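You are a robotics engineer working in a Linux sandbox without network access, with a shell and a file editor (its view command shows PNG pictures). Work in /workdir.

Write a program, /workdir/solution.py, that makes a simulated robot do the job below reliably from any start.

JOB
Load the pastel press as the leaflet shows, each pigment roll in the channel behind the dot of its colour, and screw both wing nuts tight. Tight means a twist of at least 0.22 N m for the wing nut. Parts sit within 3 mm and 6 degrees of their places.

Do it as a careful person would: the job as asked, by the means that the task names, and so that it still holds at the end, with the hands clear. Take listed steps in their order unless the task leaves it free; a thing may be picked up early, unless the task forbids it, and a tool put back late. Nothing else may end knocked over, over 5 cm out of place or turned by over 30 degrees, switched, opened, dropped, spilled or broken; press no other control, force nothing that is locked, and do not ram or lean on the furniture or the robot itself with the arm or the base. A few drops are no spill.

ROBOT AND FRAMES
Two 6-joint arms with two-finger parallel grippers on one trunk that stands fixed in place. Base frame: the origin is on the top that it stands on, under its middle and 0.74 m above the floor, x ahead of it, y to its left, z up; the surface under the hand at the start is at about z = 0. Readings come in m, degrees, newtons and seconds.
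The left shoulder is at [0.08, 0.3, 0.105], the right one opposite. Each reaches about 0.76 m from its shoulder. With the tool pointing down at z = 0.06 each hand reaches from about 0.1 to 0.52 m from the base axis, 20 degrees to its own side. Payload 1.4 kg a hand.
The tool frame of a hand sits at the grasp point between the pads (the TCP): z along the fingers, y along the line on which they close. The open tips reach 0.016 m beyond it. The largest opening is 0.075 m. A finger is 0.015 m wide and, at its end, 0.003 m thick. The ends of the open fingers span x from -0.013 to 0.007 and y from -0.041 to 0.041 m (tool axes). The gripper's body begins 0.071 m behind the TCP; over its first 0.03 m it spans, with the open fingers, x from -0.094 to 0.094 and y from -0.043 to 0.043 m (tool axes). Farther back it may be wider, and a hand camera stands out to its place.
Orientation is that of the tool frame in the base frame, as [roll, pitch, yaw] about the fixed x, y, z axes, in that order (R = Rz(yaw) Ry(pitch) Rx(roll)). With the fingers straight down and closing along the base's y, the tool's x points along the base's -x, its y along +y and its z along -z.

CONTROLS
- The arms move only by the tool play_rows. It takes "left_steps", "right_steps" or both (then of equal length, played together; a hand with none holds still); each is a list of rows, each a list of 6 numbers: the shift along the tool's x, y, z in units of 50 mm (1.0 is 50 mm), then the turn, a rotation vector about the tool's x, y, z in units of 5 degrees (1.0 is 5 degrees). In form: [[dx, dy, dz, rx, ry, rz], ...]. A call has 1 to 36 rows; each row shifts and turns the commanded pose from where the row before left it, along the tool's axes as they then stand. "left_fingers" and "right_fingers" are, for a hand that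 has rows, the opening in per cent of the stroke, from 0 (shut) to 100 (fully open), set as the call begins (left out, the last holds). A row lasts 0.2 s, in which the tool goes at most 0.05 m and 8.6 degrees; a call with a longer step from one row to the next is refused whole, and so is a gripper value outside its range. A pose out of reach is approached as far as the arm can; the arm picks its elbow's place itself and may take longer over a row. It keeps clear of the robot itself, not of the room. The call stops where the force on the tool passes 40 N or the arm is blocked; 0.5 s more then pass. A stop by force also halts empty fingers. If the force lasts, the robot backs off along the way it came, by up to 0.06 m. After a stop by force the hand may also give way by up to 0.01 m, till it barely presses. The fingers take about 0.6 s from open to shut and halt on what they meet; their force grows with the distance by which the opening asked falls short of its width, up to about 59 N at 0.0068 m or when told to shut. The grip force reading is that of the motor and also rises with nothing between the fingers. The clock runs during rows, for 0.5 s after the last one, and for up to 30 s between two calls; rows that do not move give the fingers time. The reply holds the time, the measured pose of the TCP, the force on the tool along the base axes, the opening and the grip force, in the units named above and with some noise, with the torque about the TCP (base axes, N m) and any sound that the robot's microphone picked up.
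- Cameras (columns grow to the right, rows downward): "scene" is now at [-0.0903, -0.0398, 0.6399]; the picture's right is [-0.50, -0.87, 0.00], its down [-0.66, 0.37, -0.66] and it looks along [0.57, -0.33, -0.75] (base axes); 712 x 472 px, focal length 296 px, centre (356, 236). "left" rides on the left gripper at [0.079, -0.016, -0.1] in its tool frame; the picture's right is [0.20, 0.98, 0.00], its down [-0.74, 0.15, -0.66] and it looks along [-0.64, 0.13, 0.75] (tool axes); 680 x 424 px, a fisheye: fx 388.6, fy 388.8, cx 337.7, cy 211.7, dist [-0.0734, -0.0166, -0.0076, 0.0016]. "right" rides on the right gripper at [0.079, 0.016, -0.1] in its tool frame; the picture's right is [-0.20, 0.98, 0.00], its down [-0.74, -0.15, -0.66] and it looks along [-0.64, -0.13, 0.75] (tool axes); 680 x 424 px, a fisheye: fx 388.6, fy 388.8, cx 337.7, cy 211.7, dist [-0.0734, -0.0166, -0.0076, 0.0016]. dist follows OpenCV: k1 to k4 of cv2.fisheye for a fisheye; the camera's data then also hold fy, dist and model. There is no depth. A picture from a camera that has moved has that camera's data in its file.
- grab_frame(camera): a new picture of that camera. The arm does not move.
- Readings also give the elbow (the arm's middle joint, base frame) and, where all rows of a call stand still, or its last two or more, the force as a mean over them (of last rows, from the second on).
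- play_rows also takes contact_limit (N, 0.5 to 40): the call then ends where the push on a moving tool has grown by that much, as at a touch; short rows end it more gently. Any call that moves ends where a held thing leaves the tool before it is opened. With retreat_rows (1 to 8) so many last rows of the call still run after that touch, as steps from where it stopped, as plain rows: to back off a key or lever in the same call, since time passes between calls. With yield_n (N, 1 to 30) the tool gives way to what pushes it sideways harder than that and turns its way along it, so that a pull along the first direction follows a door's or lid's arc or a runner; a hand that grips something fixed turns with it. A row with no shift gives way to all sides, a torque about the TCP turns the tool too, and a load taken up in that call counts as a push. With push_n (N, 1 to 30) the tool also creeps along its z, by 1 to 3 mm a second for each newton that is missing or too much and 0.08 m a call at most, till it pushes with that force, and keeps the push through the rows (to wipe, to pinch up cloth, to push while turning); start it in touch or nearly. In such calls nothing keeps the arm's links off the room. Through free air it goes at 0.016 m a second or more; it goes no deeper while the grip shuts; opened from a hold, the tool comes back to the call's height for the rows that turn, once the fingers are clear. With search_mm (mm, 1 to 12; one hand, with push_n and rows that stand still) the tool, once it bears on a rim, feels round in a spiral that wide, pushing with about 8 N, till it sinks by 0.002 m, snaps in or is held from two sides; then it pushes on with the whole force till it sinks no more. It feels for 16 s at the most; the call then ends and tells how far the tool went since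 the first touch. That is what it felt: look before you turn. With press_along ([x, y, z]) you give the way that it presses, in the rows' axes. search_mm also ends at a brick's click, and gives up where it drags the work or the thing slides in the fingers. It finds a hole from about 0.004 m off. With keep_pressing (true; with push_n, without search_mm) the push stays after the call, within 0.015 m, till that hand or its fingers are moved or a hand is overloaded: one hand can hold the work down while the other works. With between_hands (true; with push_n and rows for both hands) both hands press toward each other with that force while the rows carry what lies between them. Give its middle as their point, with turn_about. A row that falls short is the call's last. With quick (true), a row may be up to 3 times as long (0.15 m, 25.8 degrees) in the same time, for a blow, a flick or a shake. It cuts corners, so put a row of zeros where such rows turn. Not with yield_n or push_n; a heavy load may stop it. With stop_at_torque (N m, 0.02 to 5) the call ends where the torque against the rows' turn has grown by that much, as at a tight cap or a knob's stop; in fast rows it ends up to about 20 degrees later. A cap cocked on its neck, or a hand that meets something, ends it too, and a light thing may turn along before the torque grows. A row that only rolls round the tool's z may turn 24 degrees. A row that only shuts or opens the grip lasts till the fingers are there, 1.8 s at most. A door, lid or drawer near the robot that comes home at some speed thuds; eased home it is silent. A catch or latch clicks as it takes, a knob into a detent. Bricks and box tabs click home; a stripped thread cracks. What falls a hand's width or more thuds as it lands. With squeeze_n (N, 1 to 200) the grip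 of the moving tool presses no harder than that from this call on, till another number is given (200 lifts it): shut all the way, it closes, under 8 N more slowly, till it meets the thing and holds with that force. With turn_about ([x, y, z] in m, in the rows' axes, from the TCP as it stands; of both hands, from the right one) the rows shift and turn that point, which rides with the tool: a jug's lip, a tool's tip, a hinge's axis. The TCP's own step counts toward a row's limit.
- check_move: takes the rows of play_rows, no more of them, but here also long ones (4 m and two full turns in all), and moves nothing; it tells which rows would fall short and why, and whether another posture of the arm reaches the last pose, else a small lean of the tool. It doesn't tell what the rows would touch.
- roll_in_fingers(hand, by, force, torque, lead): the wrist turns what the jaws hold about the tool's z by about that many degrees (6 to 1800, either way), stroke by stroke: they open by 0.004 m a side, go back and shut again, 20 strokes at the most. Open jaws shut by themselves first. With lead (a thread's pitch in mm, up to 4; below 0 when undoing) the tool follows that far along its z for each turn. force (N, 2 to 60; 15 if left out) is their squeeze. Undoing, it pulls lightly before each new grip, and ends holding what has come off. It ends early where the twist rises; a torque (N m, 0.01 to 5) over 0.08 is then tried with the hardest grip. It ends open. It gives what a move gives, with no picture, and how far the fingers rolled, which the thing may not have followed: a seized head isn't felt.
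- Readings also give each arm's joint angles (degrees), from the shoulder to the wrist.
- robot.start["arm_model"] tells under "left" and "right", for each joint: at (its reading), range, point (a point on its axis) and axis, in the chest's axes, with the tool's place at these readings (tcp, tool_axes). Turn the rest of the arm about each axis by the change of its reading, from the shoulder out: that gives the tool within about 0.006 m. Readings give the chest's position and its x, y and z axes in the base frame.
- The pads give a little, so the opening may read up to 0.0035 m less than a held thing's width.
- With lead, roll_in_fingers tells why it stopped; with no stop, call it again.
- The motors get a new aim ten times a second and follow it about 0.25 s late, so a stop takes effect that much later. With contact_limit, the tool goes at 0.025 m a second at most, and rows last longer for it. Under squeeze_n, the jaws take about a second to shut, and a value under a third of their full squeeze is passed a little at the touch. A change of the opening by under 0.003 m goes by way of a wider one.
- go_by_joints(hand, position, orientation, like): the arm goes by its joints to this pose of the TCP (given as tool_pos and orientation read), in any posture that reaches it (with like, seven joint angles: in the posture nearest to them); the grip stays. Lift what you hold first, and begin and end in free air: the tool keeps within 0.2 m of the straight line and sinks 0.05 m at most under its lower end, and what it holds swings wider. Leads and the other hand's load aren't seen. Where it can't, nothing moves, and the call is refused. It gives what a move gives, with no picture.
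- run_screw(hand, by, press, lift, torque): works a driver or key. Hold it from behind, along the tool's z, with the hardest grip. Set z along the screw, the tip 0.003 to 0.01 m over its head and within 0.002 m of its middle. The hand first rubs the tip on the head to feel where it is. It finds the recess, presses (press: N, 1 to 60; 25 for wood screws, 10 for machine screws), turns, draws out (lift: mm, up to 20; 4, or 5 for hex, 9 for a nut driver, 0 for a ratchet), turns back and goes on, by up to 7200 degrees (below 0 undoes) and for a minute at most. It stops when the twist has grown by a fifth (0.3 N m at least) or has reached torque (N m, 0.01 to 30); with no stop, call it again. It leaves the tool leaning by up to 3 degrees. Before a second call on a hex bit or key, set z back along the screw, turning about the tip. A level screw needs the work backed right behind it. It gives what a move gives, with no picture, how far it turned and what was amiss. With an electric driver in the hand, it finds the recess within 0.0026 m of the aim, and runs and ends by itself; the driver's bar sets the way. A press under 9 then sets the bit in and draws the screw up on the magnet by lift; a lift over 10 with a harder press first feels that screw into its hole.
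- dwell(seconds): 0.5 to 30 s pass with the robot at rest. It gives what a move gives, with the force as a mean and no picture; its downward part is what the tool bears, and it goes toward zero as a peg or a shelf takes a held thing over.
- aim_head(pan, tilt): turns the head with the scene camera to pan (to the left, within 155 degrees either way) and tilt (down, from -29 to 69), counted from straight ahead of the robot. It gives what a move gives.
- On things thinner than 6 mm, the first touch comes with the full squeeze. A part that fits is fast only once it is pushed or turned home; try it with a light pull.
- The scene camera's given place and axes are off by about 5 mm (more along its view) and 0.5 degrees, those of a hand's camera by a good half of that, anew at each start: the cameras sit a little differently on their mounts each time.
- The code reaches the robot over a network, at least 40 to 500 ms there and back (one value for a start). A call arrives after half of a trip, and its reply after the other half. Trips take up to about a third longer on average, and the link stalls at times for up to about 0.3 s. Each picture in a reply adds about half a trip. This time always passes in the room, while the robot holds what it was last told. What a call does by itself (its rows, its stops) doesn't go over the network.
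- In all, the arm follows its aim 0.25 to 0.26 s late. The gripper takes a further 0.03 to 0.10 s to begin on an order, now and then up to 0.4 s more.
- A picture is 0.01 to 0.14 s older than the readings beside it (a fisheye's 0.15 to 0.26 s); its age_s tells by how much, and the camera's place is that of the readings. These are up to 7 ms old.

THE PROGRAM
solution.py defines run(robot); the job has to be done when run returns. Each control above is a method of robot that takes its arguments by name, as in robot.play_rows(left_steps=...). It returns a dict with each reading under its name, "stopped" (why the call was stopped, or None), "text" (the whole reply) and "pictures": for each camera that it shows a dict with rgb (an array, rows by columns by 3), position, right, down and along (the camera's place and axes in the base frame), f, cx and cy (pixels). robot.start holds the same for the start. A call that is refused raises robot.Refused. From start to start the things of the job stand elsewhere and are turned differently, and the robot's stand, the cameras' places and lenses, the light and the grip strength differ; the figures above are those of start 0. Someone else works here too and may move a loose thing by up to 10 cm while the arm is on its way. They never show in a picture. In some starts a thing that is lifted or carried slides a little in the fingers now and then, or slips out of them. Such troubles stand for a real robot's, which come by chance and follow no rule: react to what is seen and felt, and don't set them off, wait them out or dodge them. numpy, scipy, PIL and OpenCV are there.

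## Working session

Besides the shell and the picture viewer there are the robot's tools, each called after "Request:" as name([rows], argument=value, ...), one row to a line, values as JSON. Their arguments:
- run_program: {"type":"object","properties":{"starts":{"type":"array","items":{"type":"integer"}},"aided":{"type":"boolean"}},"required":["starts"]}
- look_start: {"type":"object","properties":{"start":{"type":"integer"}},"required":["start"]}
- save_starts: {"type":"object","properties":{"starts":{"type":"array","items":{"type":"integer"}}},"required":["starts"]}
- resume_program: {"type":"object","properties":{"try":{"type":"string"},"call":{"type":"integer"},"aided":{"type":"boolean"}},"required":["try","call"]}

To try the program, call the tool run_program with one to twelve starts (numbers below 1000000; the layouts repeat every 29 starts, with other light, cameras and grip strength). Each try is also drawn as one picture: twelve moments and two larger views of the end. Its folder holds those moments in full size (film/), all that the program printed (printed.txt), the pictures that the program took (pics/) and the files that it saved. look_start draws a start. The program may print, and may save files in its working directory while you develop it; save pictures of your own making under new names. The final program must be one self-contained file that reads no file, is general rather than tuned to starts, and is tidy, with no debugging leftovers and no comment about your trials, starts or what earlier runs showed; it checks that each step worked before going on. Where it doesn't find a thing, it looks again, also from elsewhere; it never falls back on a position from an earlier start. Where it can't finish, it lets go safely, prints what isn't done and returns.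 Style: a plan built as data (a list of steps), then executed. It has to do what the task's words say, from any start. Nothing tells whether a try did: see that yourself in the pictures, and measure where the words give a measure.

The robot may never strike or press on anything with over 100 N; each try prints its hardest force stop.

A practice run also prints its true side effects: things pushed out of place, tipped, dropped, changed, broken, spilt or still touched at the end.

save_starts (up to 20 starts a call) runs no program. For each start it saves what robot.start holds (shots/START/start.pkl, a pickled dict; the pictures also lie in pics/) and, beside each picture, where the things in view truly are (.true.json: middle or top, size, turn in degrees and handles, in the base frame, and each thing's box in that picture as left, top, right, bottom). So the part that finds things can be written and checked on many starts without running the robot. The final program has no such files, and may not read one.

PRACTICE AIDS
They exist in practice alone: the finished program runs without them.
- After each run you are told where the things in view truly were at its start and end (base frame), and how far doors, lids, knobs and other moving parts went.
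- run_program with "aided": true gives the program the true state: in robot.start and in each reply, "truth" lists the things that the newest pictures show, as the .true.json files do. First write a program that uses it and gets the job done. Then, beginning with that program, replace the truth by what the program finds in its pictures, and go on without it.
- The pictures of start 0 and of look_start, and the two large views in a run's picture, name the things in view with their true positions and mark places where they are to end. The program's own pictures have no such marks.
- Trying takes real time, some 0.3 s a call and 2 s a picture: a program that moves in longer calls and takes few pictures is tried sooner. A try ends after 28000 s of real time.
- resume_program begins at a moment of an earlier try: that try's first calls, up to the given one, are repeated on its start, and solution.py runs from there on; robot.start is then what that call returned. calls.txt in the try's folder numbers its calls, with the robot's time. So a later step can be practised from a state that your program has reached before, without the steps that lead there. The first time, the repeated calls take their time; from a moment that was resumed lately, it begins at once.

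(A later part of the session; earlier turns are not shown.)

```bash
cd /workdir; cat src/37_parts.py src/60_job.py
```

```text
# --------------------------------------------------------------------------------------- parts

def colour_masks(view, press):
    """Which pixels have the colour of which part, with the grey board taken as neutral."""
    red, green, blue = log_colours(view, 1.0)
    ratios = np.dstack([red - green, green - blue, blue])
    board = view.project(apply(press, grid(np.arange(-360, 361, 20), np.arange(-140, 141, 20), 10) * MM))
    board = board[view.shows(board)]
    grey = np.median(view.sample(board, ratios), 0) if len(board) > 30 else np.array([0, 0, 5.1])
    red, yellow, light = np.moveaxis(ratios - np.clip(grey, (-0.15, -0.15, 4.7), (0.15, 0.15, 5.3)), 2, 0)
    white = (light > 0.2) & (yellow < 0.15) & (light > np.percentile(light[~view.hidden], 99.7) - 0.16)
    return {"red": red > 0.55, "blue": (yellow < -0.3) & (red < -0.2), "yellow": (yellow > 0.7) & (light + yellow > -0.9),
            "brass": (yellow > 0.36) & (red < 0.6 * yellow), "white": white, "ground": (light > -0.25) & ~white,
            "steel": (np.abs(red - 0.03) < 0.09) & (np.abs(yellow - 0.04) < 0.11) & (light < -0.18) & (light > -1.1)}


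def patches(view, mask, room, radius, area):
    """Where a ball of that radius would rest to make one of a mask's patches that is about as large as `area`."""
    mask = cv2.morphologyEx((mask & ~view.hidden).astype(np.uint8), cv2.MORPH_CLOSE, np.ones((5, 5), np.uint8))
    _, _, stats, centres = cv2.connectedComponentsWithStats(mask)
    found = []
    for floor in (0, BOARD_TOP, 18 * MM, BED_TOP, LOWER_SEAT + LOWER_HEIGHT, NUT_SEAT):
        points = view.on_plane(centres[1:], floor + radius)
        ranges = np.linalg.norm(points - view.pose[:3, 3], axis=1)
        sizes = stats[1:, cv2.CC_STAT_AREA] * (ranges / view.focal[0]) ** 2 / area
        found += [point for point in points[(ranges < 0.42) & (sizes > 0.3) & (sizes < 2.2)]
                  if abs(room.gap(np.array([(*point, radius)]))) < 5 * MM]
    return found


def tumbled(place):
    return tilt_of(place) > 14 * DEG


def tips_down(lean, clearance):
    """A leaning tool astride the origin, with its fingertips `clearance` above it."""
    R = pointing(0, lean)
    return pose(R, (-(R @ (0, 0, 11 * MM))[0], 0, clearance - (FINGER[:3] * MM @ R[2]).min()))


class Jaws(NamedTuple):
    """How far the fingers open for a grip, what they read once they hold, and their squeeze in N."""
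    opening: float
    width: float
    squeeze: float


class Part:
    """A loose part of the press: its look, its box in mm, and its place in the press's axes.

    A part that was not where it was expected counts as upset: it may lie in some odd way.
    """

    def __init__(self, name, shape, colour, low, high, mass):
        self.name, self.shape, self.colour, self.mass = name, shape, colour, mass
        self.low, self.high = np.array(low, float), np.array(high, float)
        self.middle = (self.low + self.high) / 2 * MM
        self.spot, self.fitted, self.upset = None, False, False

    def search(self, view, masks, room):
        """The fits of this part wherever the view shows something like it."""
        fits = [search_edges(view, self.shape, place, doubt, 600, 3) for place, doubt in self.guesses(view, masks, room)]
        fits = [fit_edges(view, self.shape, fit.place if tumbled(fit.place) else levelled(fit.place),
                          self.doubt(fit.place), fit.place, (3, 2, 2)) for fit in fits]
        return [fit for fit in fits if self.shows_in(fit) and self.coloured(view, masks, fit.place)]

    def doubt(self, place):
        """How far from that place the part is looked for."""
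        return spread([5, 5, 5], [8, 8, 8]) if tumbled(place) else self.LYING

    def settled(self, place, eye, room):
        return place

    def coloured(self, view, masks, place):
        """Whether the view has the part's colour at enough of the points that must have it."""
        pixels = view.project(apply(place, self.core))
        return view.sample(pixels, masks[self.colour].astype(np.float32))[view.shows(pixels)].sum() >= 4

    def shows_in(self, fit, hemmed_in=False):
        """Whether a fit is good enough; less is asked where fingers or a mould cover much of the part."""
        return fit.share > (0.3 if hemmed_in else self.LEAST_SHARE) and fit.count > self.LEAST_COUNT

    def balls(self):
        radius = (self.high - self.low).min() / 2
        corners = zip(self.low + radius, self.high - radius)
        centres = grid(*(np.linspace(a, b, 1 + int(np.ceil((b - a) / (2 * radius)))) for a, b in corners))
        return np.column_stack([centres, np.full(len(centres), radius)]) * MM


class Mould(Part):
    LYING, HELD = spread([8, 8, 4], [3, 2.5, 5]), spread([2.5, 1, 2.5], [2, 3, 1])
    LEAST_SHARE, LEAST_COUNT = 0.5, 50
    JAWS = Jaws(OPEN, 57.8 * MM, 200)

    def __init__(self, name, shape, colour, height, seat, mass, channels_up):
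        super().__init__(name, shape, colour, (-83, -29, 0), (83, 29, height / MM), mass)
        self.height, self.seat = height, seat
        channel_ends = grid((-CHANNEL_PITCH, CHANNEL_PITCH), (-18 * MM, 18 * MM), height)
        self.hooks = [*grid((-STUD_X, STUD_X), 0, height), *(channel_ends if channels_up else ())]
        self.core = grid((-58, -52, 52, 58), (-18, 0, 18), height / MM) * MM

    def guesses(self, view, masks, room):
        """Where the view shows an oblong of the mould's colour with board or table round it."""
        image = cv2.GaussianBlur(np.dstack([masks[self.colour], masks["ground"]]).astype(np.float32), (0, 0), 1.5)
        along, across, top = (-70, -52, -17, 17, 52, 70), (-14, 14), self.height / MM + 7
        inner, outer = (np.vstack([grid(along, (-29 - way, 29 + way), top), grid((-83 - way, 83 + way), across, top)])
                        for way in (-9, 11))

        def merit(places):
            (a, a_shows), (b, b_shows) = (sample_at(view, image, points, places) for points in (inner, outer))
            return (a_shows * (a[..., 0] - 0.5 + b_shows * a[..., 0] * (b[..., 1] - b[..., 0]))).mean(1)
        middle = view.on_plane(view.centre - (0, 90), top * MM)[:2]
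        places = best_places(merit, 3, (0.016, 0.016, 7.5 * DEG), (*middle - 0.3, 0), (*middle + 0.3, np.pi))
        good = merit(np.array([(*place[:2, 3], yaw_of(place)) for place in places])) > (0.1 if self.upset else 0.4)
        places = [raised(place, 7 * MM) for place, ok in zip(places, good) if ok]
        found = [(place, spread([6, 6, 4], [4, 3, 3])) for place in places]
        for place in places * self.upset:
            for nearer, pitch in grid((0.06, 0.16), (-18, 0, 18), 0)[:, :2]:
                propped = shift(*nearer * (view.pose - place)[:3, 3]) @ place @ pose(about_y(pitch * DEG))
                found.append((propped, spread([8, 8, 8], [12, 8, 6])))
        return found


class Roll(Part):
    LYING, HELD = spread([5, 5, 6], [6, 0.01, 10]), spread([2.5, 0.3, 2.5], [2, 0.01, 2])
    LEAST_SHARE, LEAST_COUNT = 0.55, 15
    JAWS = Jaws(58 * MM, 44.4 * MM, 10)

    def __init__(self, colour):
        super().__init__(colour + " roll", partial(roll_outline, colour), colour, (-8, -22.5, -8), (8, 22.5, 8), 0.015)
        self.core = grid(0, (-17, -8, 0, 8, 17), 0) * MM

    def guesses(self, view, masks, room):
        points = patches(view, masks[self.colour], room, ROLL_RADIUS, 2 * ROLL_RADIUS * ROLL_LENGTH)
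        return [(flat_pose(*point[:2], yaw, point[2]), spread([4, 4, 6], [12 if self.upset else 4, 0.01, 15]))
                for point in points for yaw in np.arange(4) * np.pi / 4]

    def doubt(self, place):
        return self.LYING

    def settled(self, place, eye, room):
        """A roll that seems to hover is farther along the line of sight than it looks."""
        ray, hover = place[:3, 3] - eye, room.gap(np.array([(*place[:3, 3], ROLL_RADIUS)]), (self.name,))
        return shift(*ray * 0.65 * hover / -ray[2]) @ place if -3 * MM < hover < 9 * MM else place


class Nut(Part):
    LYING, HELD = spread([5, 5, 4], [1, 1, 10]), spread([1.5, 0.3, 1.5], [1, 2, 2])
    LEAST_SHARE, LEAST_COUNT = 0.65, 20
    JAWS, BY_WING_ENDS = Jaws(40 * MM, 16.5 * MM, 200), Jaws(56 * MM, 39.5 * MM, 15)

    def __init__(self, name):
        super().__init__(name, nut_outline, "brass", (-20.5, -9, 0), (20.5, 9, 25), 0.02)
        self.core = np.vstack([grid((-15, 15), 0, (14, 19)), grid((-7, 7), 0, 7)]) * MM

    def guesses(self, view, masks, room):
        standing = [(about_z(k * np.pi / 4), spread([4, 4, 3], [1, 1, 15])) for k in range(4)]
        fallen = [(about_z(k * np.pi / 5) @ about_x(100 * DEG), spread([3, 3, 3], [14, 14, 14])) for k in range(10)]
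        return [(pose(R, point) @ shift(z=-10 * MM), doubt) for R, doubt in standing + fallen * self.upset
                for point in patches(view, masks[self.colour], room, 10 * MM, 500 * MM ** 2)]


# ----------------------------------------------------------------------------------- the bench

LEAFLET, STUDS = ("sheet", "stand"), (("stud", -1), ("stud", 1))
LEAFLET_PLAY = 30 * MM   # the leaflet is pushed no more once its middle has moved this far


def leaning(hand, point, heading, least=0, opening=OPEN, margin=12 * MM):
    """The most upright pose of the tool at a point that the arm can take, if there is any."""
    for lean in np.arange(least, 70, 3) * DEG:
        target = pose(pointing(heading, lean), point)
        if hand.gap(target, opening) > margin:
            return target


def beyond_board(point):
    """How far a point in the press's axes lies outside the board's edge; below zero inside it."""
    return float(np.max(np.abs(point[:2]) - BOARD_HALF))


class Job:
    """The robot, its working hand, and what is known of the things on the table."""

    def __init__(self, robot):
        self.robot, self.room, self.hand = robot, Room(), None
        self.board_seen = self.leaflet = self.first_leaflet = None
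        self.holding = self.held = self.jaws = self.taken_at = None
        self.lower = Mould("lower mould", lower_outline, "white", LOWER_HEIGHT, LOWER_SEAT, 0.12, True)
        self.upper = Mould("upper mould", upper_outline, "steel", UPPER_HEIGHT, LOWER_SEAT + LOWER_HEIGHT, 0.22, False)
        self.rolls = [Roll(colour) for colour in ("red", "yellow", "blue")]
        self.nuts = [Nut("first wing nut"), Nut("second wing nut")]
        self.parts = [self.lower, self.upper, *self.rolls, *self.nuts]
        self.channels = {}

    def press(self):
        return self.hand.calibration.press()

    def place(self, part):
        return self.hand.tool() @ self.held if part is self.holding else self.press() @ part.spot

    def note(self, part, place):
        part.spot = None if place is None else inverse(self.press()) @ place
        self.furnish()

    def hold(self, part, held):
        """Take note that the fingers hold a part, which has this pose in the tool's axes."""
        if part is not self.holding:
            self.hand.bear(-9.81 * part.mass * UP, apply(held, part.middle))
        self.holding, self.held, self.hand.held = part, held, moved_balls(held, part.balls())
        self.furnish()

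    def still_holds(self):
        return self.holding is not None and abs(self.hand.opening() - self.jaws.width) < 3.5 * MM

    def release(self):
        part, place = self.holding, self.holding and self.place(self.holding)
        self.holding, self.hand.held = None, np.zeros((0, 4))
        self.hand.bear(np.zeros(3))
        if part:
            self.note(part, place)

    def furnish(self):
        """Enter the board, the press, the tray, the leaflet and the parts in the room."""
        press = self.press()
        boxes = {"board": ((-380, -150, 0), (380, 150, 10)), "cleats": ((-111, -67.5, 0), (111, 55.5, 18)),
                 "bed": ((-95, -52, 0), (95, 40, BED_TOP / MM)), "tray": ((TRAY[0], TRAY[2], 0), (TRAY[1], TRAY[3], 18))}
        for name, corners in boxes.items():
            self.room.put(name, press, *corners)
        for end in (-1, 1):
            self.room.put(("stud", end), press @ shift(end * STUD_X), (-4, -4, 0), (4, 4, STUD_TOP / MM))
        if self.leaflet is not None:
            self.room.put("sheet", press @ self.leaflet @ pose(about_x(SHEET_SLANT)), (-210, 0, -6), (210, SHEET_HEIGHT, 0))
            self.room.put("stand", press @ self.leaflet, (-210, 0, 0), (210, 193, 4))
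        for part in self.parts:
            self.room.remove(part.name)
            if part.spot is not None and part is not self.holding:
                self.room.put(part.name, self.place(part), part.low, part.high)

    def head_view(self, pan, tilt):
        reply = self.robot.aim_head(pan=float(pan / DEG), tilt=float(tilt / DEG))
        view = View(self.robot.grab_frame(camera="scene")["pictures"]["scene"])
        for side in ("left", "right"):
            arm = Arm(self.robot.start, side)
            hide_balls(view, arm_balls(arm, arm.solve(read_tool(reply, side))[0], hand_balls(side, 75)))
        return view

    def screen(self, view, target=None):
        """Tell a view which parts may hide the target, which is a part or else the press."""
        targets = [target] if target else self.fitted_moulds()
        view.blocks = [(self.place(part), (part.low - 1.2) * MM, (part.high + 1.2) * MM)
                       for part in self.parts if part.spot is not None and part not in targets]

    def fitted_moulds(self):
        return [mould for mould in (self.lower, self.upper) if mould.fitted]

    def loaded_outline(self, eye):
        """The press with the moulds that are in it."""
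        outline = press_outline(eye)
        for mould in self.fitted_moulds():
            seat = mould.seat * UP
            outline.behind(eye, mould.low + seat / MM - 1.2, mould.high + seat / MM + 1.2)
            outline.parts.append(mould.shape(eye - seat / MM).rows() + np.pad(seat, (0, 6)))
        return outline

    def fix(self, view):
        """Improve the calibration with what the view shows of the press; tells whether it showed."""
        calibration = self.hand.calibration
        doubt = calibration.press_doubt()
        draws, tries = (9000, 8) if np.trace(doubt[:3, :3]) > (10 * MM) ** 2 else (300, 2)
        self.screen(view)
        fit = search_edges(view, self.loaded_outline, self.press(), 2 * doubt, draws, tries)
        DEV(self, None, "  fix", fit=fit, by=untwist(inverse(self.press()) @ fit.place))
        if fit.share < 0.55 or fit.count < 40:
            return False
        calibration.see_press(inverse(view.pose) @ fit.place, fit.noise())
        view.pose = calibration.camera()
        self.furnish()
        return True

    def look(self):
        view = self.hand.look()
        self.fix(view)
        return view

    def track(self, part, view, doubt, draws=600):
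        """Find a part in a view near where it is expected; tells whether it showed."""
        self.screen(view, part)
        fit = search_edges(view, part.shape, self.place(part), doubt, draws, 3)
        DEV(self, view, "track " + part.name, [(part.shape, fit.place)], fit=fit, by=untwist(inverse(self.place(part)) @ fit.place), part=part)
        shows = part.shows_in(fit)
        if shows:
            self.note(part, fit.place)
        return shows

    def discover(self, part, view, masks):
        """Search all of a view for a part, on the board or beside it."""
        self.screen(view, part)
        others = [self.place(other)[:3, 3] for other in self.parts if other.spot is not None and other is not part]
        fits = [fit for fit in part.search(view, masks, self.room)
                if beyond_board(apply(inverse(self.press()), fit.place[:3, 3])) < 0.12
                and all(np.linalg.norm(fit.place[:3, 3] - other) > 13 * MM for other in others)]
        if fits:
            fit = max(fits, key=lambda fit: (fit.share - 0.45) * np.sqrt(fit.count))
            DEV(self, view, "found " + part.name, [(part.shape, fit.place)], fit=fit, part=part)
            self.note(part, fit.place)


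def find_press(job):
    for pan in (-15, 10, -45, 40):
        fit = find_board(job.head_view(pan * DEG, 50 * DEG))
        if fit.share > 0.55 and fit.count > 120:
            job.board_seen = fit.place
            side = "left" if fit.place[1, 3] > 0 else "right"
            job.hand = Hand(job.robot, side, job.room, flat_pose(*fit.place[:2, 3], yaw_of(fit.place)))
            return job.furnish()
    raise Trouble("the work board does not show")


def perch(job, swing):
    """Draw the hand in, lift it above everything and swing the arm towards the robot's middle."""
    hand, options = job.hand, []
    start, goal = hand.joints(), np.array([-swing if hand.side == "left" else swing, -28, 80, 80, 90, 0]) * DEG
    postures = [np.array([-26, 95, 80, 90, 0]) * DEG, goal[1:]] if hand.tool()[2, 3] < 0.25 else [goal[1:]]
    for dodge in np.arange(-15, 16, 5) * DEG:
        corners = [start, *(np.append(start[0] + dodge, posture) for posture in postures), goal]
        path = [start] + [q for a, b in zip(corners, corners[1:]) for q in hand.joint_line(a, b)]
        options.append((min(hand.spare(path, 20 * MM), 0) - abs(dodge) / (5 * DEG) * MM, dodge, path))
    DEV(job, None, "perch", options=[o[0] / MM for o in options])
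    hand.run(max(options)[2])


def see_leaflet(job, pan):
    """Search the head camera's picture for the leaflet; tells whether it showed beyond doubt."""
    view = job.head_view(pan, 52 * DEG)
    fit = find_leaflet(view)
    DEV(job, view, "leaflet", [(leaflet_outline, fit.place)], fit=fit)
    if fit.share < 0.85 or fit.count < 55:
        return False
    job.leaflet = job.first_leaflet = inverse(job.board_seen) @ fit.place
    job.furnish()
    return True


def locate_leaflet(job):
    see_leaflet(job, -35 * DEG)
    for swing, pan in ((35, -35), (0, -15), (35, -60), (0, 30)):
        perch(job, swing)
        if see_leaflet(job, pan * DEG):
            return
    if job.leaflet is None:
        raise Trouble("the leaflet does not show")


def make_way(job, targets):
    """Where the arm would brush the leaflet at these poses, slide the leaflet's near end back a little."""
    hand, middle = job.hand, np.array([0, 0.0965, 0])
    links = np.vstack([hand.body(hand.arm.solve(target)[0]) for target in targets])

    def clear():
        return job.room.gap_to(LEAFLET, links) > 10 * MM

    def moved():
        return np.linalg.norm(apply(job.leaflet, middle) - apply(job.first_leaflet, middle))
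    if clear() or moved() > LEAFLET_PLAY:
        return False
    sheet = job.press() @ job.leaflet
    back, near = yaw_of(sheet) + np.pi / 2, np.sign(apply(inverse(sheet), (*hand.arm.foot, 0))[0])
    options = []
    for x, lean, roll in grid((190, 170, 140, 110), (15, 30), (-90, 90)):
        R = pointing(back, lean * DEG, roll * DEG)
        touch = pose(R, apply(sheet, on_leaflet(near * x, 65)[0] * MM) - R @ (0, 0, 0.016))
        line = [shift(*about_z(back) @ (depth * MM, 0, 0)) @ touch for depth in (-35, 15, 25, 35, 45, 55, 65, 75)]
        room = min(hand.gap(line[0], 0), *(hand.gap(target, 0, LEAFLET) for target in line[:5]))
        options.append((min(room, 15 * MM) + x * 1e-5, len(options), line))
    room, _, line = max(options)
    DEV(job, None, "push", options=[round(o[0] / MM) for o in options])
    if room < 5 * MM:
        return False
    hand.go(line[0], 0, 25 * MM)
    for target in line[1:]:
        if clear() or moved() > LEAFLET_PLAY or hand.gap(target, 0, LEAFLET) < 3 * MM:
            break
        hand.move(target, 5 * MM, free=False)
        view = job.head_view(np.arctan2(sheet[1, 3], sheet[0, 3]), 52 * DEG)
        fit = search_edges(view, leaflet_outline, job.board_seen @ job.leaflet, spread([6, 9, 1], [0.3, 0.3, 2]))
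        job.leaflet = inverse(job.board_seen) @ fit.place
        job.furnish()
        DEV(job, view, "pushed", [(leaflet_outline, fit.place)], fit=fit, gap=job.room.gap_to(LEAFLET, links), moved=moved())
    hand.move(line[0], free=False)
    return True


def calibrate(job):
    """Look at the press from several sides, and at the hand's own fingers."""
    hand, views, fixed = job.hand, [], 0
    calibration = hand.calibration
    stations = [(0, 5, 0.05, 0.14), (-45, 15, 0.04, 0.13), (40, 15, 0.04, 0.13), (-20, 30, 0.02, 0.125), (0, 0, 0.09, 0.12),
                (20, 25, 0.05, 0.15), (-30, 5, 0.07, 0.13), (0, 20, 0.07, 0.16), (15, 5, 0.07, 0.13)]
    for turn, lean, back, height in stations:
        centre = job.press()[:3, 3]
        heading = hand.bearing(centre) + turn * DEG
        target = leaning(hand, centre + about_z(heading) @ (-back, 0, height), heading, lean)
        if target is None or fixed >= 5:
            continue
        hand.go(target, OPEN, 25 * MM if fixed else 45 * MM)
        views.append(hand.look())
        fixed += job.fix(views[-1])
        DEV(job, views[-1], "cal", [(press_outline, job.press())], fixed=fixed)
        if len(views) == 3:
            blend = View(job.robot.start["pictures"][hand.side])
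            blend.channels, blend.pose = np.mean([view.channels for view in views], 0), calibration.mount
            fit = search_edges(blend, fingers_outline(OPEN), np.eye(4), spread([3] * 3, [0.25] * 3))
            if fit.share > 0.5:
                calibration.see_fingers(inverse(calibration.mount) @ fit.place, fit.noise())
    if fixed < 4:
        raise Trouble("the hand's camera does not make out the press")
```

```bash
cd /workdir; cat src/70_moulds.py; cat dev/bias.py
```

```text
# -------------------------------------------------------------------------------------- moulds

SHUT_TIP = np.vstack([FINGER, FINGER * (1, -1, 1)])[[0, 2, 3, 5, 6, 8, 9, 11]] * MM
MOULD_RIM = np.pad(np.vstack([grid(np.linspace(-83, 83, 12), (-29, 29), 4), grid((-83, 83), (-10, 10), 4)]) * MM, ((0, 0), (0, 1)))
PULL_STEP = 10 * MM


def facing_out(hand, place):
    """A part's place, turned end for end if that makes its x axis point away from the arm's foot."""
    return place @ flat_pose(0, 0, np.pi * (np.cos(yaw_of(place) - hand.bearing(place[:3, 3])) < 0))


def mould_grasps(job, mould):
    """The tool poses, in the mould's axes, with which the arm can set it on the studs; the best first."""
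    hand, grasps = job.hand, []
    seat = facing_out(hand, raised(job.press(), mould.seat))
    for along, lean in grid((-30, -15, 0), np.arange(5, 50, 5), 0)[:, :2]:
        grasp = shift(along * MM) @ tips_down(lean * DEG, 3.5 * MM)
        if all(hand.gap(raised(seat, rise) @ grasp, OPEN, LEAFLET + (mould.name,)) > 0
               for rise in (0, STUD_TOP + 18 * MM - mould.seat)):
            grasps.append((abs(lean - 27) + abs(along + 15) / 3, len(grasps), grasp))
    return [grasp for _, _, grasp in sorted(grasps)]


def grasp_for(job, mould, place, grasps, ignore=LEAFLET):
    """The first of the grasps that the arm can take, and lift from, with the mould at that place."""
    hand, place = job.hand, facing_out(job.hand, place)
    for grasp in grasps:
        further = shift(*about_z(hand.bearing(place[:3, 3])) @ (6 * MM, 0, 45 * MM))
        if hand.reach(further @ place @ grasp) is not None and hand.gap(place @ grasp, OPEN, ignore + (mould.name,)) > 0:
            return grasp


def end_pinch(job, mould, place, least_gap, give_way):
    """The firmest grip on the near end of a mould at that place, if the leaflet may have to give way that far."""
    hand, place = job.hand, facing_out(job.hand, place)
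    further = shift(*about_z(hand.bearing(place[:3, 3])) @ (3 * MM, 0, 15 * MM))
    for inward, depth in ((25, 13), (12, 10), (7, 7)):
        for askew in np.array([0, -11, 11, -22, 22]) * DEG:
            astride = flat_pose((inward - 83 + 29 * abs(np.tan(askew))) * MM, 0, askew, mould.height - depth * MM)
            grasps = [astride @ tips_down(lean, 0) for lean in np.arange(30, 58, 2.5) * DEG]
            if hand.reach(further @ place @ grasps[-1]) is not None:
                grasp = next(grasp for grasp in grasps if hand.reach(further @ place @ grasp) is not None)
                if (hand.grasp_gap(place @ grasp, OPEN, LEAFLET + (mould.name,)) > least_gap
                        and hand.gap(place @ grasp, OPEN, (mould.name,)) > -give_way):
                    return grasp


def handy_place(job, mould, pinch, grasps):
    """A free place on the board where a pinched mould can be set down and then grasped properly."""
    hand, options = job.hand, []
    for point in apply(job.press(), grid(np.arange(-340, 341, 20), np.arange(-120, 121, 20), BOARD_TOP / MM) * MM):
        out = np.linalg.norm(point[:2] - hand.arm.foot)
        for turn in np.arange(-45, 46, 15) * DEG if 0.4 < out < 0.66 else ():
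            place = flat_pose(*point[:2], hand.bearing(point) + turn, BOARD_TOP)
            room = job.room.gap(moved_balls(place, MOULD_RIM), ("table", "board", mould.name))
            way = np.linalg.norm(point - job.place(mould)[:3, 3])
            if room > 10 * MM:
                options.append((min(room, 25 * MM) - 0.05 * way - 0.01 * abs(turn) - 0.2 * max(0, out - 0.58), len(options), place))
    for ignore in ((), LEAFLET):
        for _, _, place in sorted(options, reverse=True):
            if (hand.gap(raised(place, 2 * MM) @ pinch, OPEN, ignore + (mould.name,)) > 0
                    and surely(hand, place, lambda near: grasp_for(job, mould, near, grasps[::2], ignore))):
                return place
    raise Trouble(f"there is no room for the {mould.name}")


def surely(hand, place, grip_at):
    """Whether there is a grip also if the mould comes to lie a little farther out and turned."""
    out = shift(*about_z(hand.bearing(place[:3, 3])) @ (10 * MM, 0, 0))
    near_by = [out @ place @ flat_pose(0, 0, turn) for turn in (-7 * DEG, 7 * DEG)]
    return all(grip_at(near) is not None for near in (*near_by, place))


def carry_closer(job, mould, pinch, grasps):
    """Take a mould by its near end, where the fingers turn it square, and set it down within easy reach."""
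    square = pose(about_z(-wrap(yaw_of(pinch), np.pi)) @ pinch[:3, :3], pinch[:3, 3] * (1, 0, 1))
    hand, place = job.hand, handy_place(job, mould, square, grasps)
    make_way(job, [job.place(mould) @ pinch, place @ square])
    DEV(job, None, "carry plan", lean=180 - tilt_of(pinch) / DEG, at=pinch[:3, 3] / MM, askew=wrap(yaw_of(pinch), np.pi) / DEG, to=place[:2, 3])
    pick(job, mould, lambda lying: lying @ pinch, (40 * MM, 20 * MM), mould.JAWS)
    job.hold(mould, inverse(square))
    hand.go(raised(place @ square, 35 * MM), margin=25 * MM)
    DEV(job, hand.look(), "carried", [(mould.shape, job.place(mould))])
    hand.move(raised(place @ square, -2 * MM), 4 * MM, free=False)
    let_go(job, OPEN)
    job.note(mould, place)


@cache
def hook_point(lean, roll):
    """The point in the tool's axes that is in the middle of a hole's mouth when a corner of the shut fingers is in it."""
    R = pointing(0, lean, roll)
    corners = SHUT_TIP @ R.T
    heights = corners[:, 2] - corners[:, 2].min() - 2.5 * MM
    low, high = np.nonzero((heights[:, None] < 0) & (heights > 0))
    section = corners[low] + (corners[high] - corners[low]) * (heights[low] / (heights[low] - heights[high]))[:, None]
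    middle, _ = cv2.minEnclosingCircle((section[:, :2] / MM).astype(np.float32))
    return R.T @ (*np.multiply(middle, MM), section[0, 2])


def hook_pose(hand, point, axes):
    """The tool with its hook at a point; `axes` are its turn from the bearing, its lean and its roll."""
    R = pointing(hand.bearing(point) + axes[0], *axes[1:])
    return pose(R, point - R @ hook_point(*axes[1:].round(3)))


def hook_axes(job, point, options):
    """Of some ways of holding the tool with its hook at a point, the best for being plain and having room."""
    strains, best = np.abs(options - (0, 35 * DEG, 0)) @ (0.3, 2, 0.4) / DEG, (-np.inf, None)
    for strain, axes in zip(np.sort(strains), options[np.argsort(strains)]):
        if 28 - strain < best[0]:
            break
        room = job.hand.grasp_gap(hook_pose(job.hand, point + 7 * MM * UP, axes), 0, LEAFLET) / MM
        if room > 8 and 2 * min(room, 14) - strain > best[0]:
            best = (2 * min(room, 14) - strain, axes)
    return best[1]


def dragged(place, hook, direction):
    """Where a mould gets to as the point `hook` of it is drawn one step that way."""
    lever, step = place[:3, :3] @ (*hook[:2], 0), about_z(direction) @ (PULL_STEP, 0, 0)
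    turn = cross(lever, step)[2] / (lever @ lever + (51 * MM) ** 2)
    return flat_pose(*(place[:3, 3] + lever + step)[:2], yaw_of(place) + turn, place[2, 3]) @ shift(-hook[0], -hook[1])


def awkwardness(hand, place):
    """How far out a mould lies, with what its lying crosswise costs in reach."""
    crosswise = abs(np.sin(yaw_of(place) - hand.bearing(place[:3, 3])))
    return np.linalg.norm(place[:2, 3] - hand.arm.foot) + 0.12 * crosswise ** 2


def plan_pull(job, mould, give_way):
    """Search for a way of drawing a mould to where it can be grasped, or at least nearer.

    Gives the point to hook, in the mould's axes, and each step's place of the mould and axes of the tool.
    """
    hand, to_press, lying = job.hand, inverse(job.press()), job.place(mould)
    on_table = lying[2, 3] < 3 * MM and tilt_of(lying) < 3 * DEG
    start = flat_pose(*lying[:2, 3], yaw_of(lying), 0 if on_table else BOARD_TOP)
    floor = ("table", mould.name) + (() if on_table else ("board",))
    least_gap = min(10 * MM, job.room.gap(moved_balls(start, MOULD_RIM), floor) - MM)

    def overhang(place, hook):
        return 0 if on_table else max(-15 * MM, *(beyond_board(apply(to_press @ place, point)) for point in (hook, 0 * hook)))

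    def slides(place, hook):
        return job.room.gap(moved_balls(place, MOULD_RIM), floor) > least_gap and overhang(place, hook) <= overhang(start, hook) + MM

    def grip_at(place):
        return end_pinch(job, mould, place, 5 * MM, give_way)
    ways = grid(np.arange(-30, 31, 15), np.arange(30, 76, 5), (0, -20, 20, -35, 35, -50, 50, -65, 65, -80, 80)) * DEG
    changes, order = grid((0, -5, 5), (0, -2.5, 2.5), (0, -8, 8)) * DEG, count()
    queue = [(0, next(order), 0, hook, None, start, ways[side * ways[:, 2] >= 0], ())
             for hook in mould.hooks for side in (-1, 1)]
    best, seen = (awkwardness(hand, start) - 15 * MM, None, None), set()
    while queue and len(seen) < 4000:
        _, _, cost, hook, direction, place, options, steps = heappop(queue)
        cell = (*hook, *np.rint(place[:2, 3] / (8 * MM)), round(yaw_of(place) / (8 * DEG)), options[:, 2].mean() > 0)
        if steps and cell in seen:
            continue
        seen.add(cell)
        job.room.put(mould.name, place, mould.low, mould.high)
        axes = hook_axes(job, apply(place, hook), options) if slides(place, hook) else None
        if axes is None:
            continue
        steps = (*steps, (place, axes))
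        if len(steps) > 2 and surely(hand, place, grip_at):
            best = (0, hook, steps)
            break
        best = min(best, (awkwardness(hand, place) + cost / 10, hook, steps), key=lambda option: option[0])
        for way in np.arange(0, 360, 22.5) * DEG if direction is None else direction + np.array([0, -22.5, 22.5]) * DEG:
            after = dragged(place, hook, way)
            spent = cost + PULL_STEP * (0.3 + 0.1 * (way != direction) + max(0, axes[1] / DEG - 50) / 25)
            heappush(queue, (spent + awkwardness(hand, after), next(order), spent, hook, way, after, axes + changes, steps))
    job.furnish()
    if best[1] is None:
        raise Trouble(f"the {mould.name} is out of the arm's reach")
    DEV(job, None, "pull plan", seen=len(seen), solved=best[0] == 0, hook=best[1] / MM, axes=best[2][0][1] / DEG, steps=len(best[2]))
    return best[1:]


def pull_closer(job, mould, give_way):
    """Hook a fingertip into the mould and draw it a little way; a longer pull would work the tip out of a hole."""
    hand = job.hand

    def target(place):
        return hook_pose(hand, apply(place, hook), steps[0][1])
    for heights in ((45 * MM,), (30 * MM, 16 * MM)):
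        hook, steps = plan_pull(job, mould, give_way)
        in_hole = hook[1] == 0
        steps = steps[:5 if in_hole else 9]
        points = np.array([apply(place, hook) for place, _ in steps])
        make_way(job, [hook_pose(hand, point, axes) for point, (_, axes) in zip(points, steps)][::2])
        close_in(job, mould, target, heights, 0)
    points += apply(job.place(mould), hook) - points[0]
    poses = [hook_pose(hand, point, axes) for point, (_, axes) in zip(points, steps)]
    tip, ahead = apply(inverse(poses[0]), points[0]), unit(poses[0][:3, 2] * (1, 1, 0))
    hand.arrive(raised(poses[0], 8 * MM), 0.8 * MM, tip)
    DEV(job, None, "over hole", miss=hand.miss(raised(poses[0], 8 * MM), tip))
    hand.move(poses[0], 2 * MM, free=False)
    press = 4.5 if in_hole else 3.0
    hand.bear(press * UP, tip)
    hand.run([hand.arm.solve(shift(*depth * MM * ahead) @ poses[0])[0] for depth in (1, 2, 3, 4)], free=False)
    DEV(job, hand.look(), "hooked", [(mould.shape, job.place(mould))], miss=hand.miss(poses[0], tip), F=hand.force())
    path = []
    for before, after, way in zip(poses, poses[1:], unit(np.diff(points, axis=0) * (1, 1, 0))):
        for part in (0.25, 0.5, 0.75, 1):
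            q = hand.arm.solve(between(before, after, part))[0]
            drag = 0.6 * (press + 5 * mould.mass) * min(1, (len(path) + 1) / 6)
            path.append(q + hand.give(q, drag * way, tip))
    job.note(mould, steps[-1][0])
    hand.run(path, free=False)
    DEV(job, hand.look(), "pulled", [(mould.shape, job.place(mould))], way=(points[-1] - points[0]) / MM, miss=hand.miss(poses[-1], tip), F=hand.force())
    let_go(job, 0)


def holes_off(job, mould, height):
    """How far each of a mould's holes is from its stud's axis at that height."""
    holes = grid((-STUD_X, STUD_X), 0, 0)
    return apply(inverse(facing_out(job.hand, job.press())) @ facing_out(job.hand, job.place(mould)), holes) - holes - height * UP


def is_seated(job, mould):
    return np.abs(holes_off(job, mould, mould.seat)).max() < 4 * MM


def within_grasp(job, mould):
    """Pull and carry a mould till it can be grasped as the press needs; gives that grasp."""
    grasps = mould_grasps(job, mould)
    for give_way in (25 + 6 * np.arange(12)) * MM:
        job.note(mould, facing_out(job.hand, job.place(mould)))
        for ignore in ((), LEAFLET):
            grasp = grasp_for(job, mould, job.place(mould), grasps, ignore)
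            if grasp is not None:
                return grasp
        pinch = end_pinch(job, mould, job.place(mould), 2 * MM, give_way)
        if pinch is None:
            pull_closer(job, mould, give_way)
        else:
            carry_closer(job, mould, pinch, grasps)
        locate(job, mould)
    raise Trouble(f"the {mould.name} cannot be brought within grasp")


def fit_mould(job, mould):
    """Pick up a mould and lower it over the studs."""
    locate(job, mould)
    if not is_seated(job, mould):
        grasp = within_grasp(job, mould)
        make_way(job, [job.place(mould) @ grasp])
        pick(job, mould, lambda place: place @ grasp, (45 * MM, 22 * MM), mould.JAWS)
        check_hold(job, job.hand.look())
        set_on_studs(job, mould)
    job.note(mould, raised(job.press(), mould.seat))
    mould.fitted = True


def set_on_studs(job, mould):
    hand = job.hand

    def at(height, aside=0.0):
        return facing_out(hand, job.press()) @ shift(0, aside, height) @ inverse(job.held)
    beside = max((at(STUD_TOP + 18 * MM, aside) for aside in (-55 * MM, 55 * MM)), key=hand.gap)
    if hand.gap(beside) > 8 * MM:
        hand.go(beside, margin=15 * MM)
        check_hold(job, job.look())
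    hand.go(at(STUD_TOP + 12 * MM), margin=15 * MM)
    check_hold(job, job.look())
    for aside in np.array([0, 0, 1.2, -1.2, 0]) * MM:
        for _ in range(3):
            hand.arrive(at(STUD_TOP + 3.5 * MM, aside), 0.6 * MM, job.held[:3, 3])
            check_hold(job, job.look())
            DEV(job, None, "over studs", off=holes_off(job, mould, STUD_TOP) / MM)
            if np.abs(holes_off(job, mould, STUD_TOP)[:, :2] - (0, aside)).max() < 0.9 * MM:
                break
        hand.move(at(STUD_TOP - 14 * MM, aside), 2 * MM, free=False)
        DEV(job, None, "threading", off=holes_off(job, mould, STUD_TOP) / MM, F=hand.force())
        if holes_off(job, mould, STUD_TOP)[:, 2].max() < -6 * MM:
            break
        hand.move(at(STUD_TOP + 8 * MM), 3 * MM, free=False)
    else:
        raise Trouble(f"the {mould.name} does not go onto the studs")
    hand.move(at(mould.seat - 4 * MM), 3 * MM, free=False)
    DEV(job, None, "down", off=holes_off(job, mould, mould.seat) / MM, F=hand.force())
    let_go(job, OPEN, 45 * MM)
    job.note(mould, raised(job.press(), mould.seat))
    if not job.track(mould, job.look(), spread([2, 2, 4], [2, 2, 2])):
        raise Trouble(f"the {mould.name} does not show in the press")
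    DEV(job, None, "seated", off=holes_off(job, mould, mould.seat) / MM)
    if not is_seated(job, mould):
        raise Trouble(f"the {mould.name} has not gone all the way down")


"""estimated against true place of held parts near the studs, in the tool's heading frame"""
from lab import *
def records(pat,word):
    for d in sorted(glob.glob('/workdir/runs/'+pat)):
        calls=[int(l.split()[0]) for l in open(d+'/log.txt') if re.match(r'\d+ held '+word,l)]
        for c in calls:
            f=f'{d}/views/{c:04d}.pkl'
            if os.path.exists(f): yield d[-12:],c,f
def error(v,kw,place,name,middle):
    b=kw['truth']['press work board'][0]; C=kw['press']@inverse(flat_pose(*b['centre'][:2],b['yaw']*DEG)); c=apply(place,middle)
    t=min(kw['truth'][name],key=lambda t:np.linalg.norm(apply(C,t['centre'])-c)); e=apply(C,t['centre'])-c
    h=np.arctan2(*(c-v.pose[:3,3])[1::-1]) if 'nut' in name else yaw_of(place)
    return about_z(-h)@e/MM, wrap(t['yaw']*DEG+yaw_of(C)-yaw_of(place),np.pi)/DEG
if __name__=='__main__':
  for word,name,middle in (('lower','lower mould',(0,0,.009)),('upper','steel-backed upper mould',(0,0,.01)),('first','wing nut',(0,0,.0125)),('second','wing nut',(0,0,.0125))):
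    G={}
    for d,c,f in records(sys.argv[1],word):
        v,kw=load_view(f); P=kw['items'][0]; rel=inverse(kw['press'])@P
        if name not in kw['truth'] or abs(rel[1,3])>.005 or abs(rel[0,3])>.08 or not .074<rel[2,3]<.09: continue
        e,y=error(v,kw,P,name,middle); G.setdefault(d,[]).append([*e,y])
    print(word)
    for d,L in G.items(): print(' ',d[:3],d[-3:],int(d[-3:])%29,len(L),np.mean(L,0).round(1),end=';')
    print('\n  mean',np.mean([np.mean(L,0) for L in G.values()],0),'sd',np.std([np.mean(L,0) for L in G.values()],0))
```

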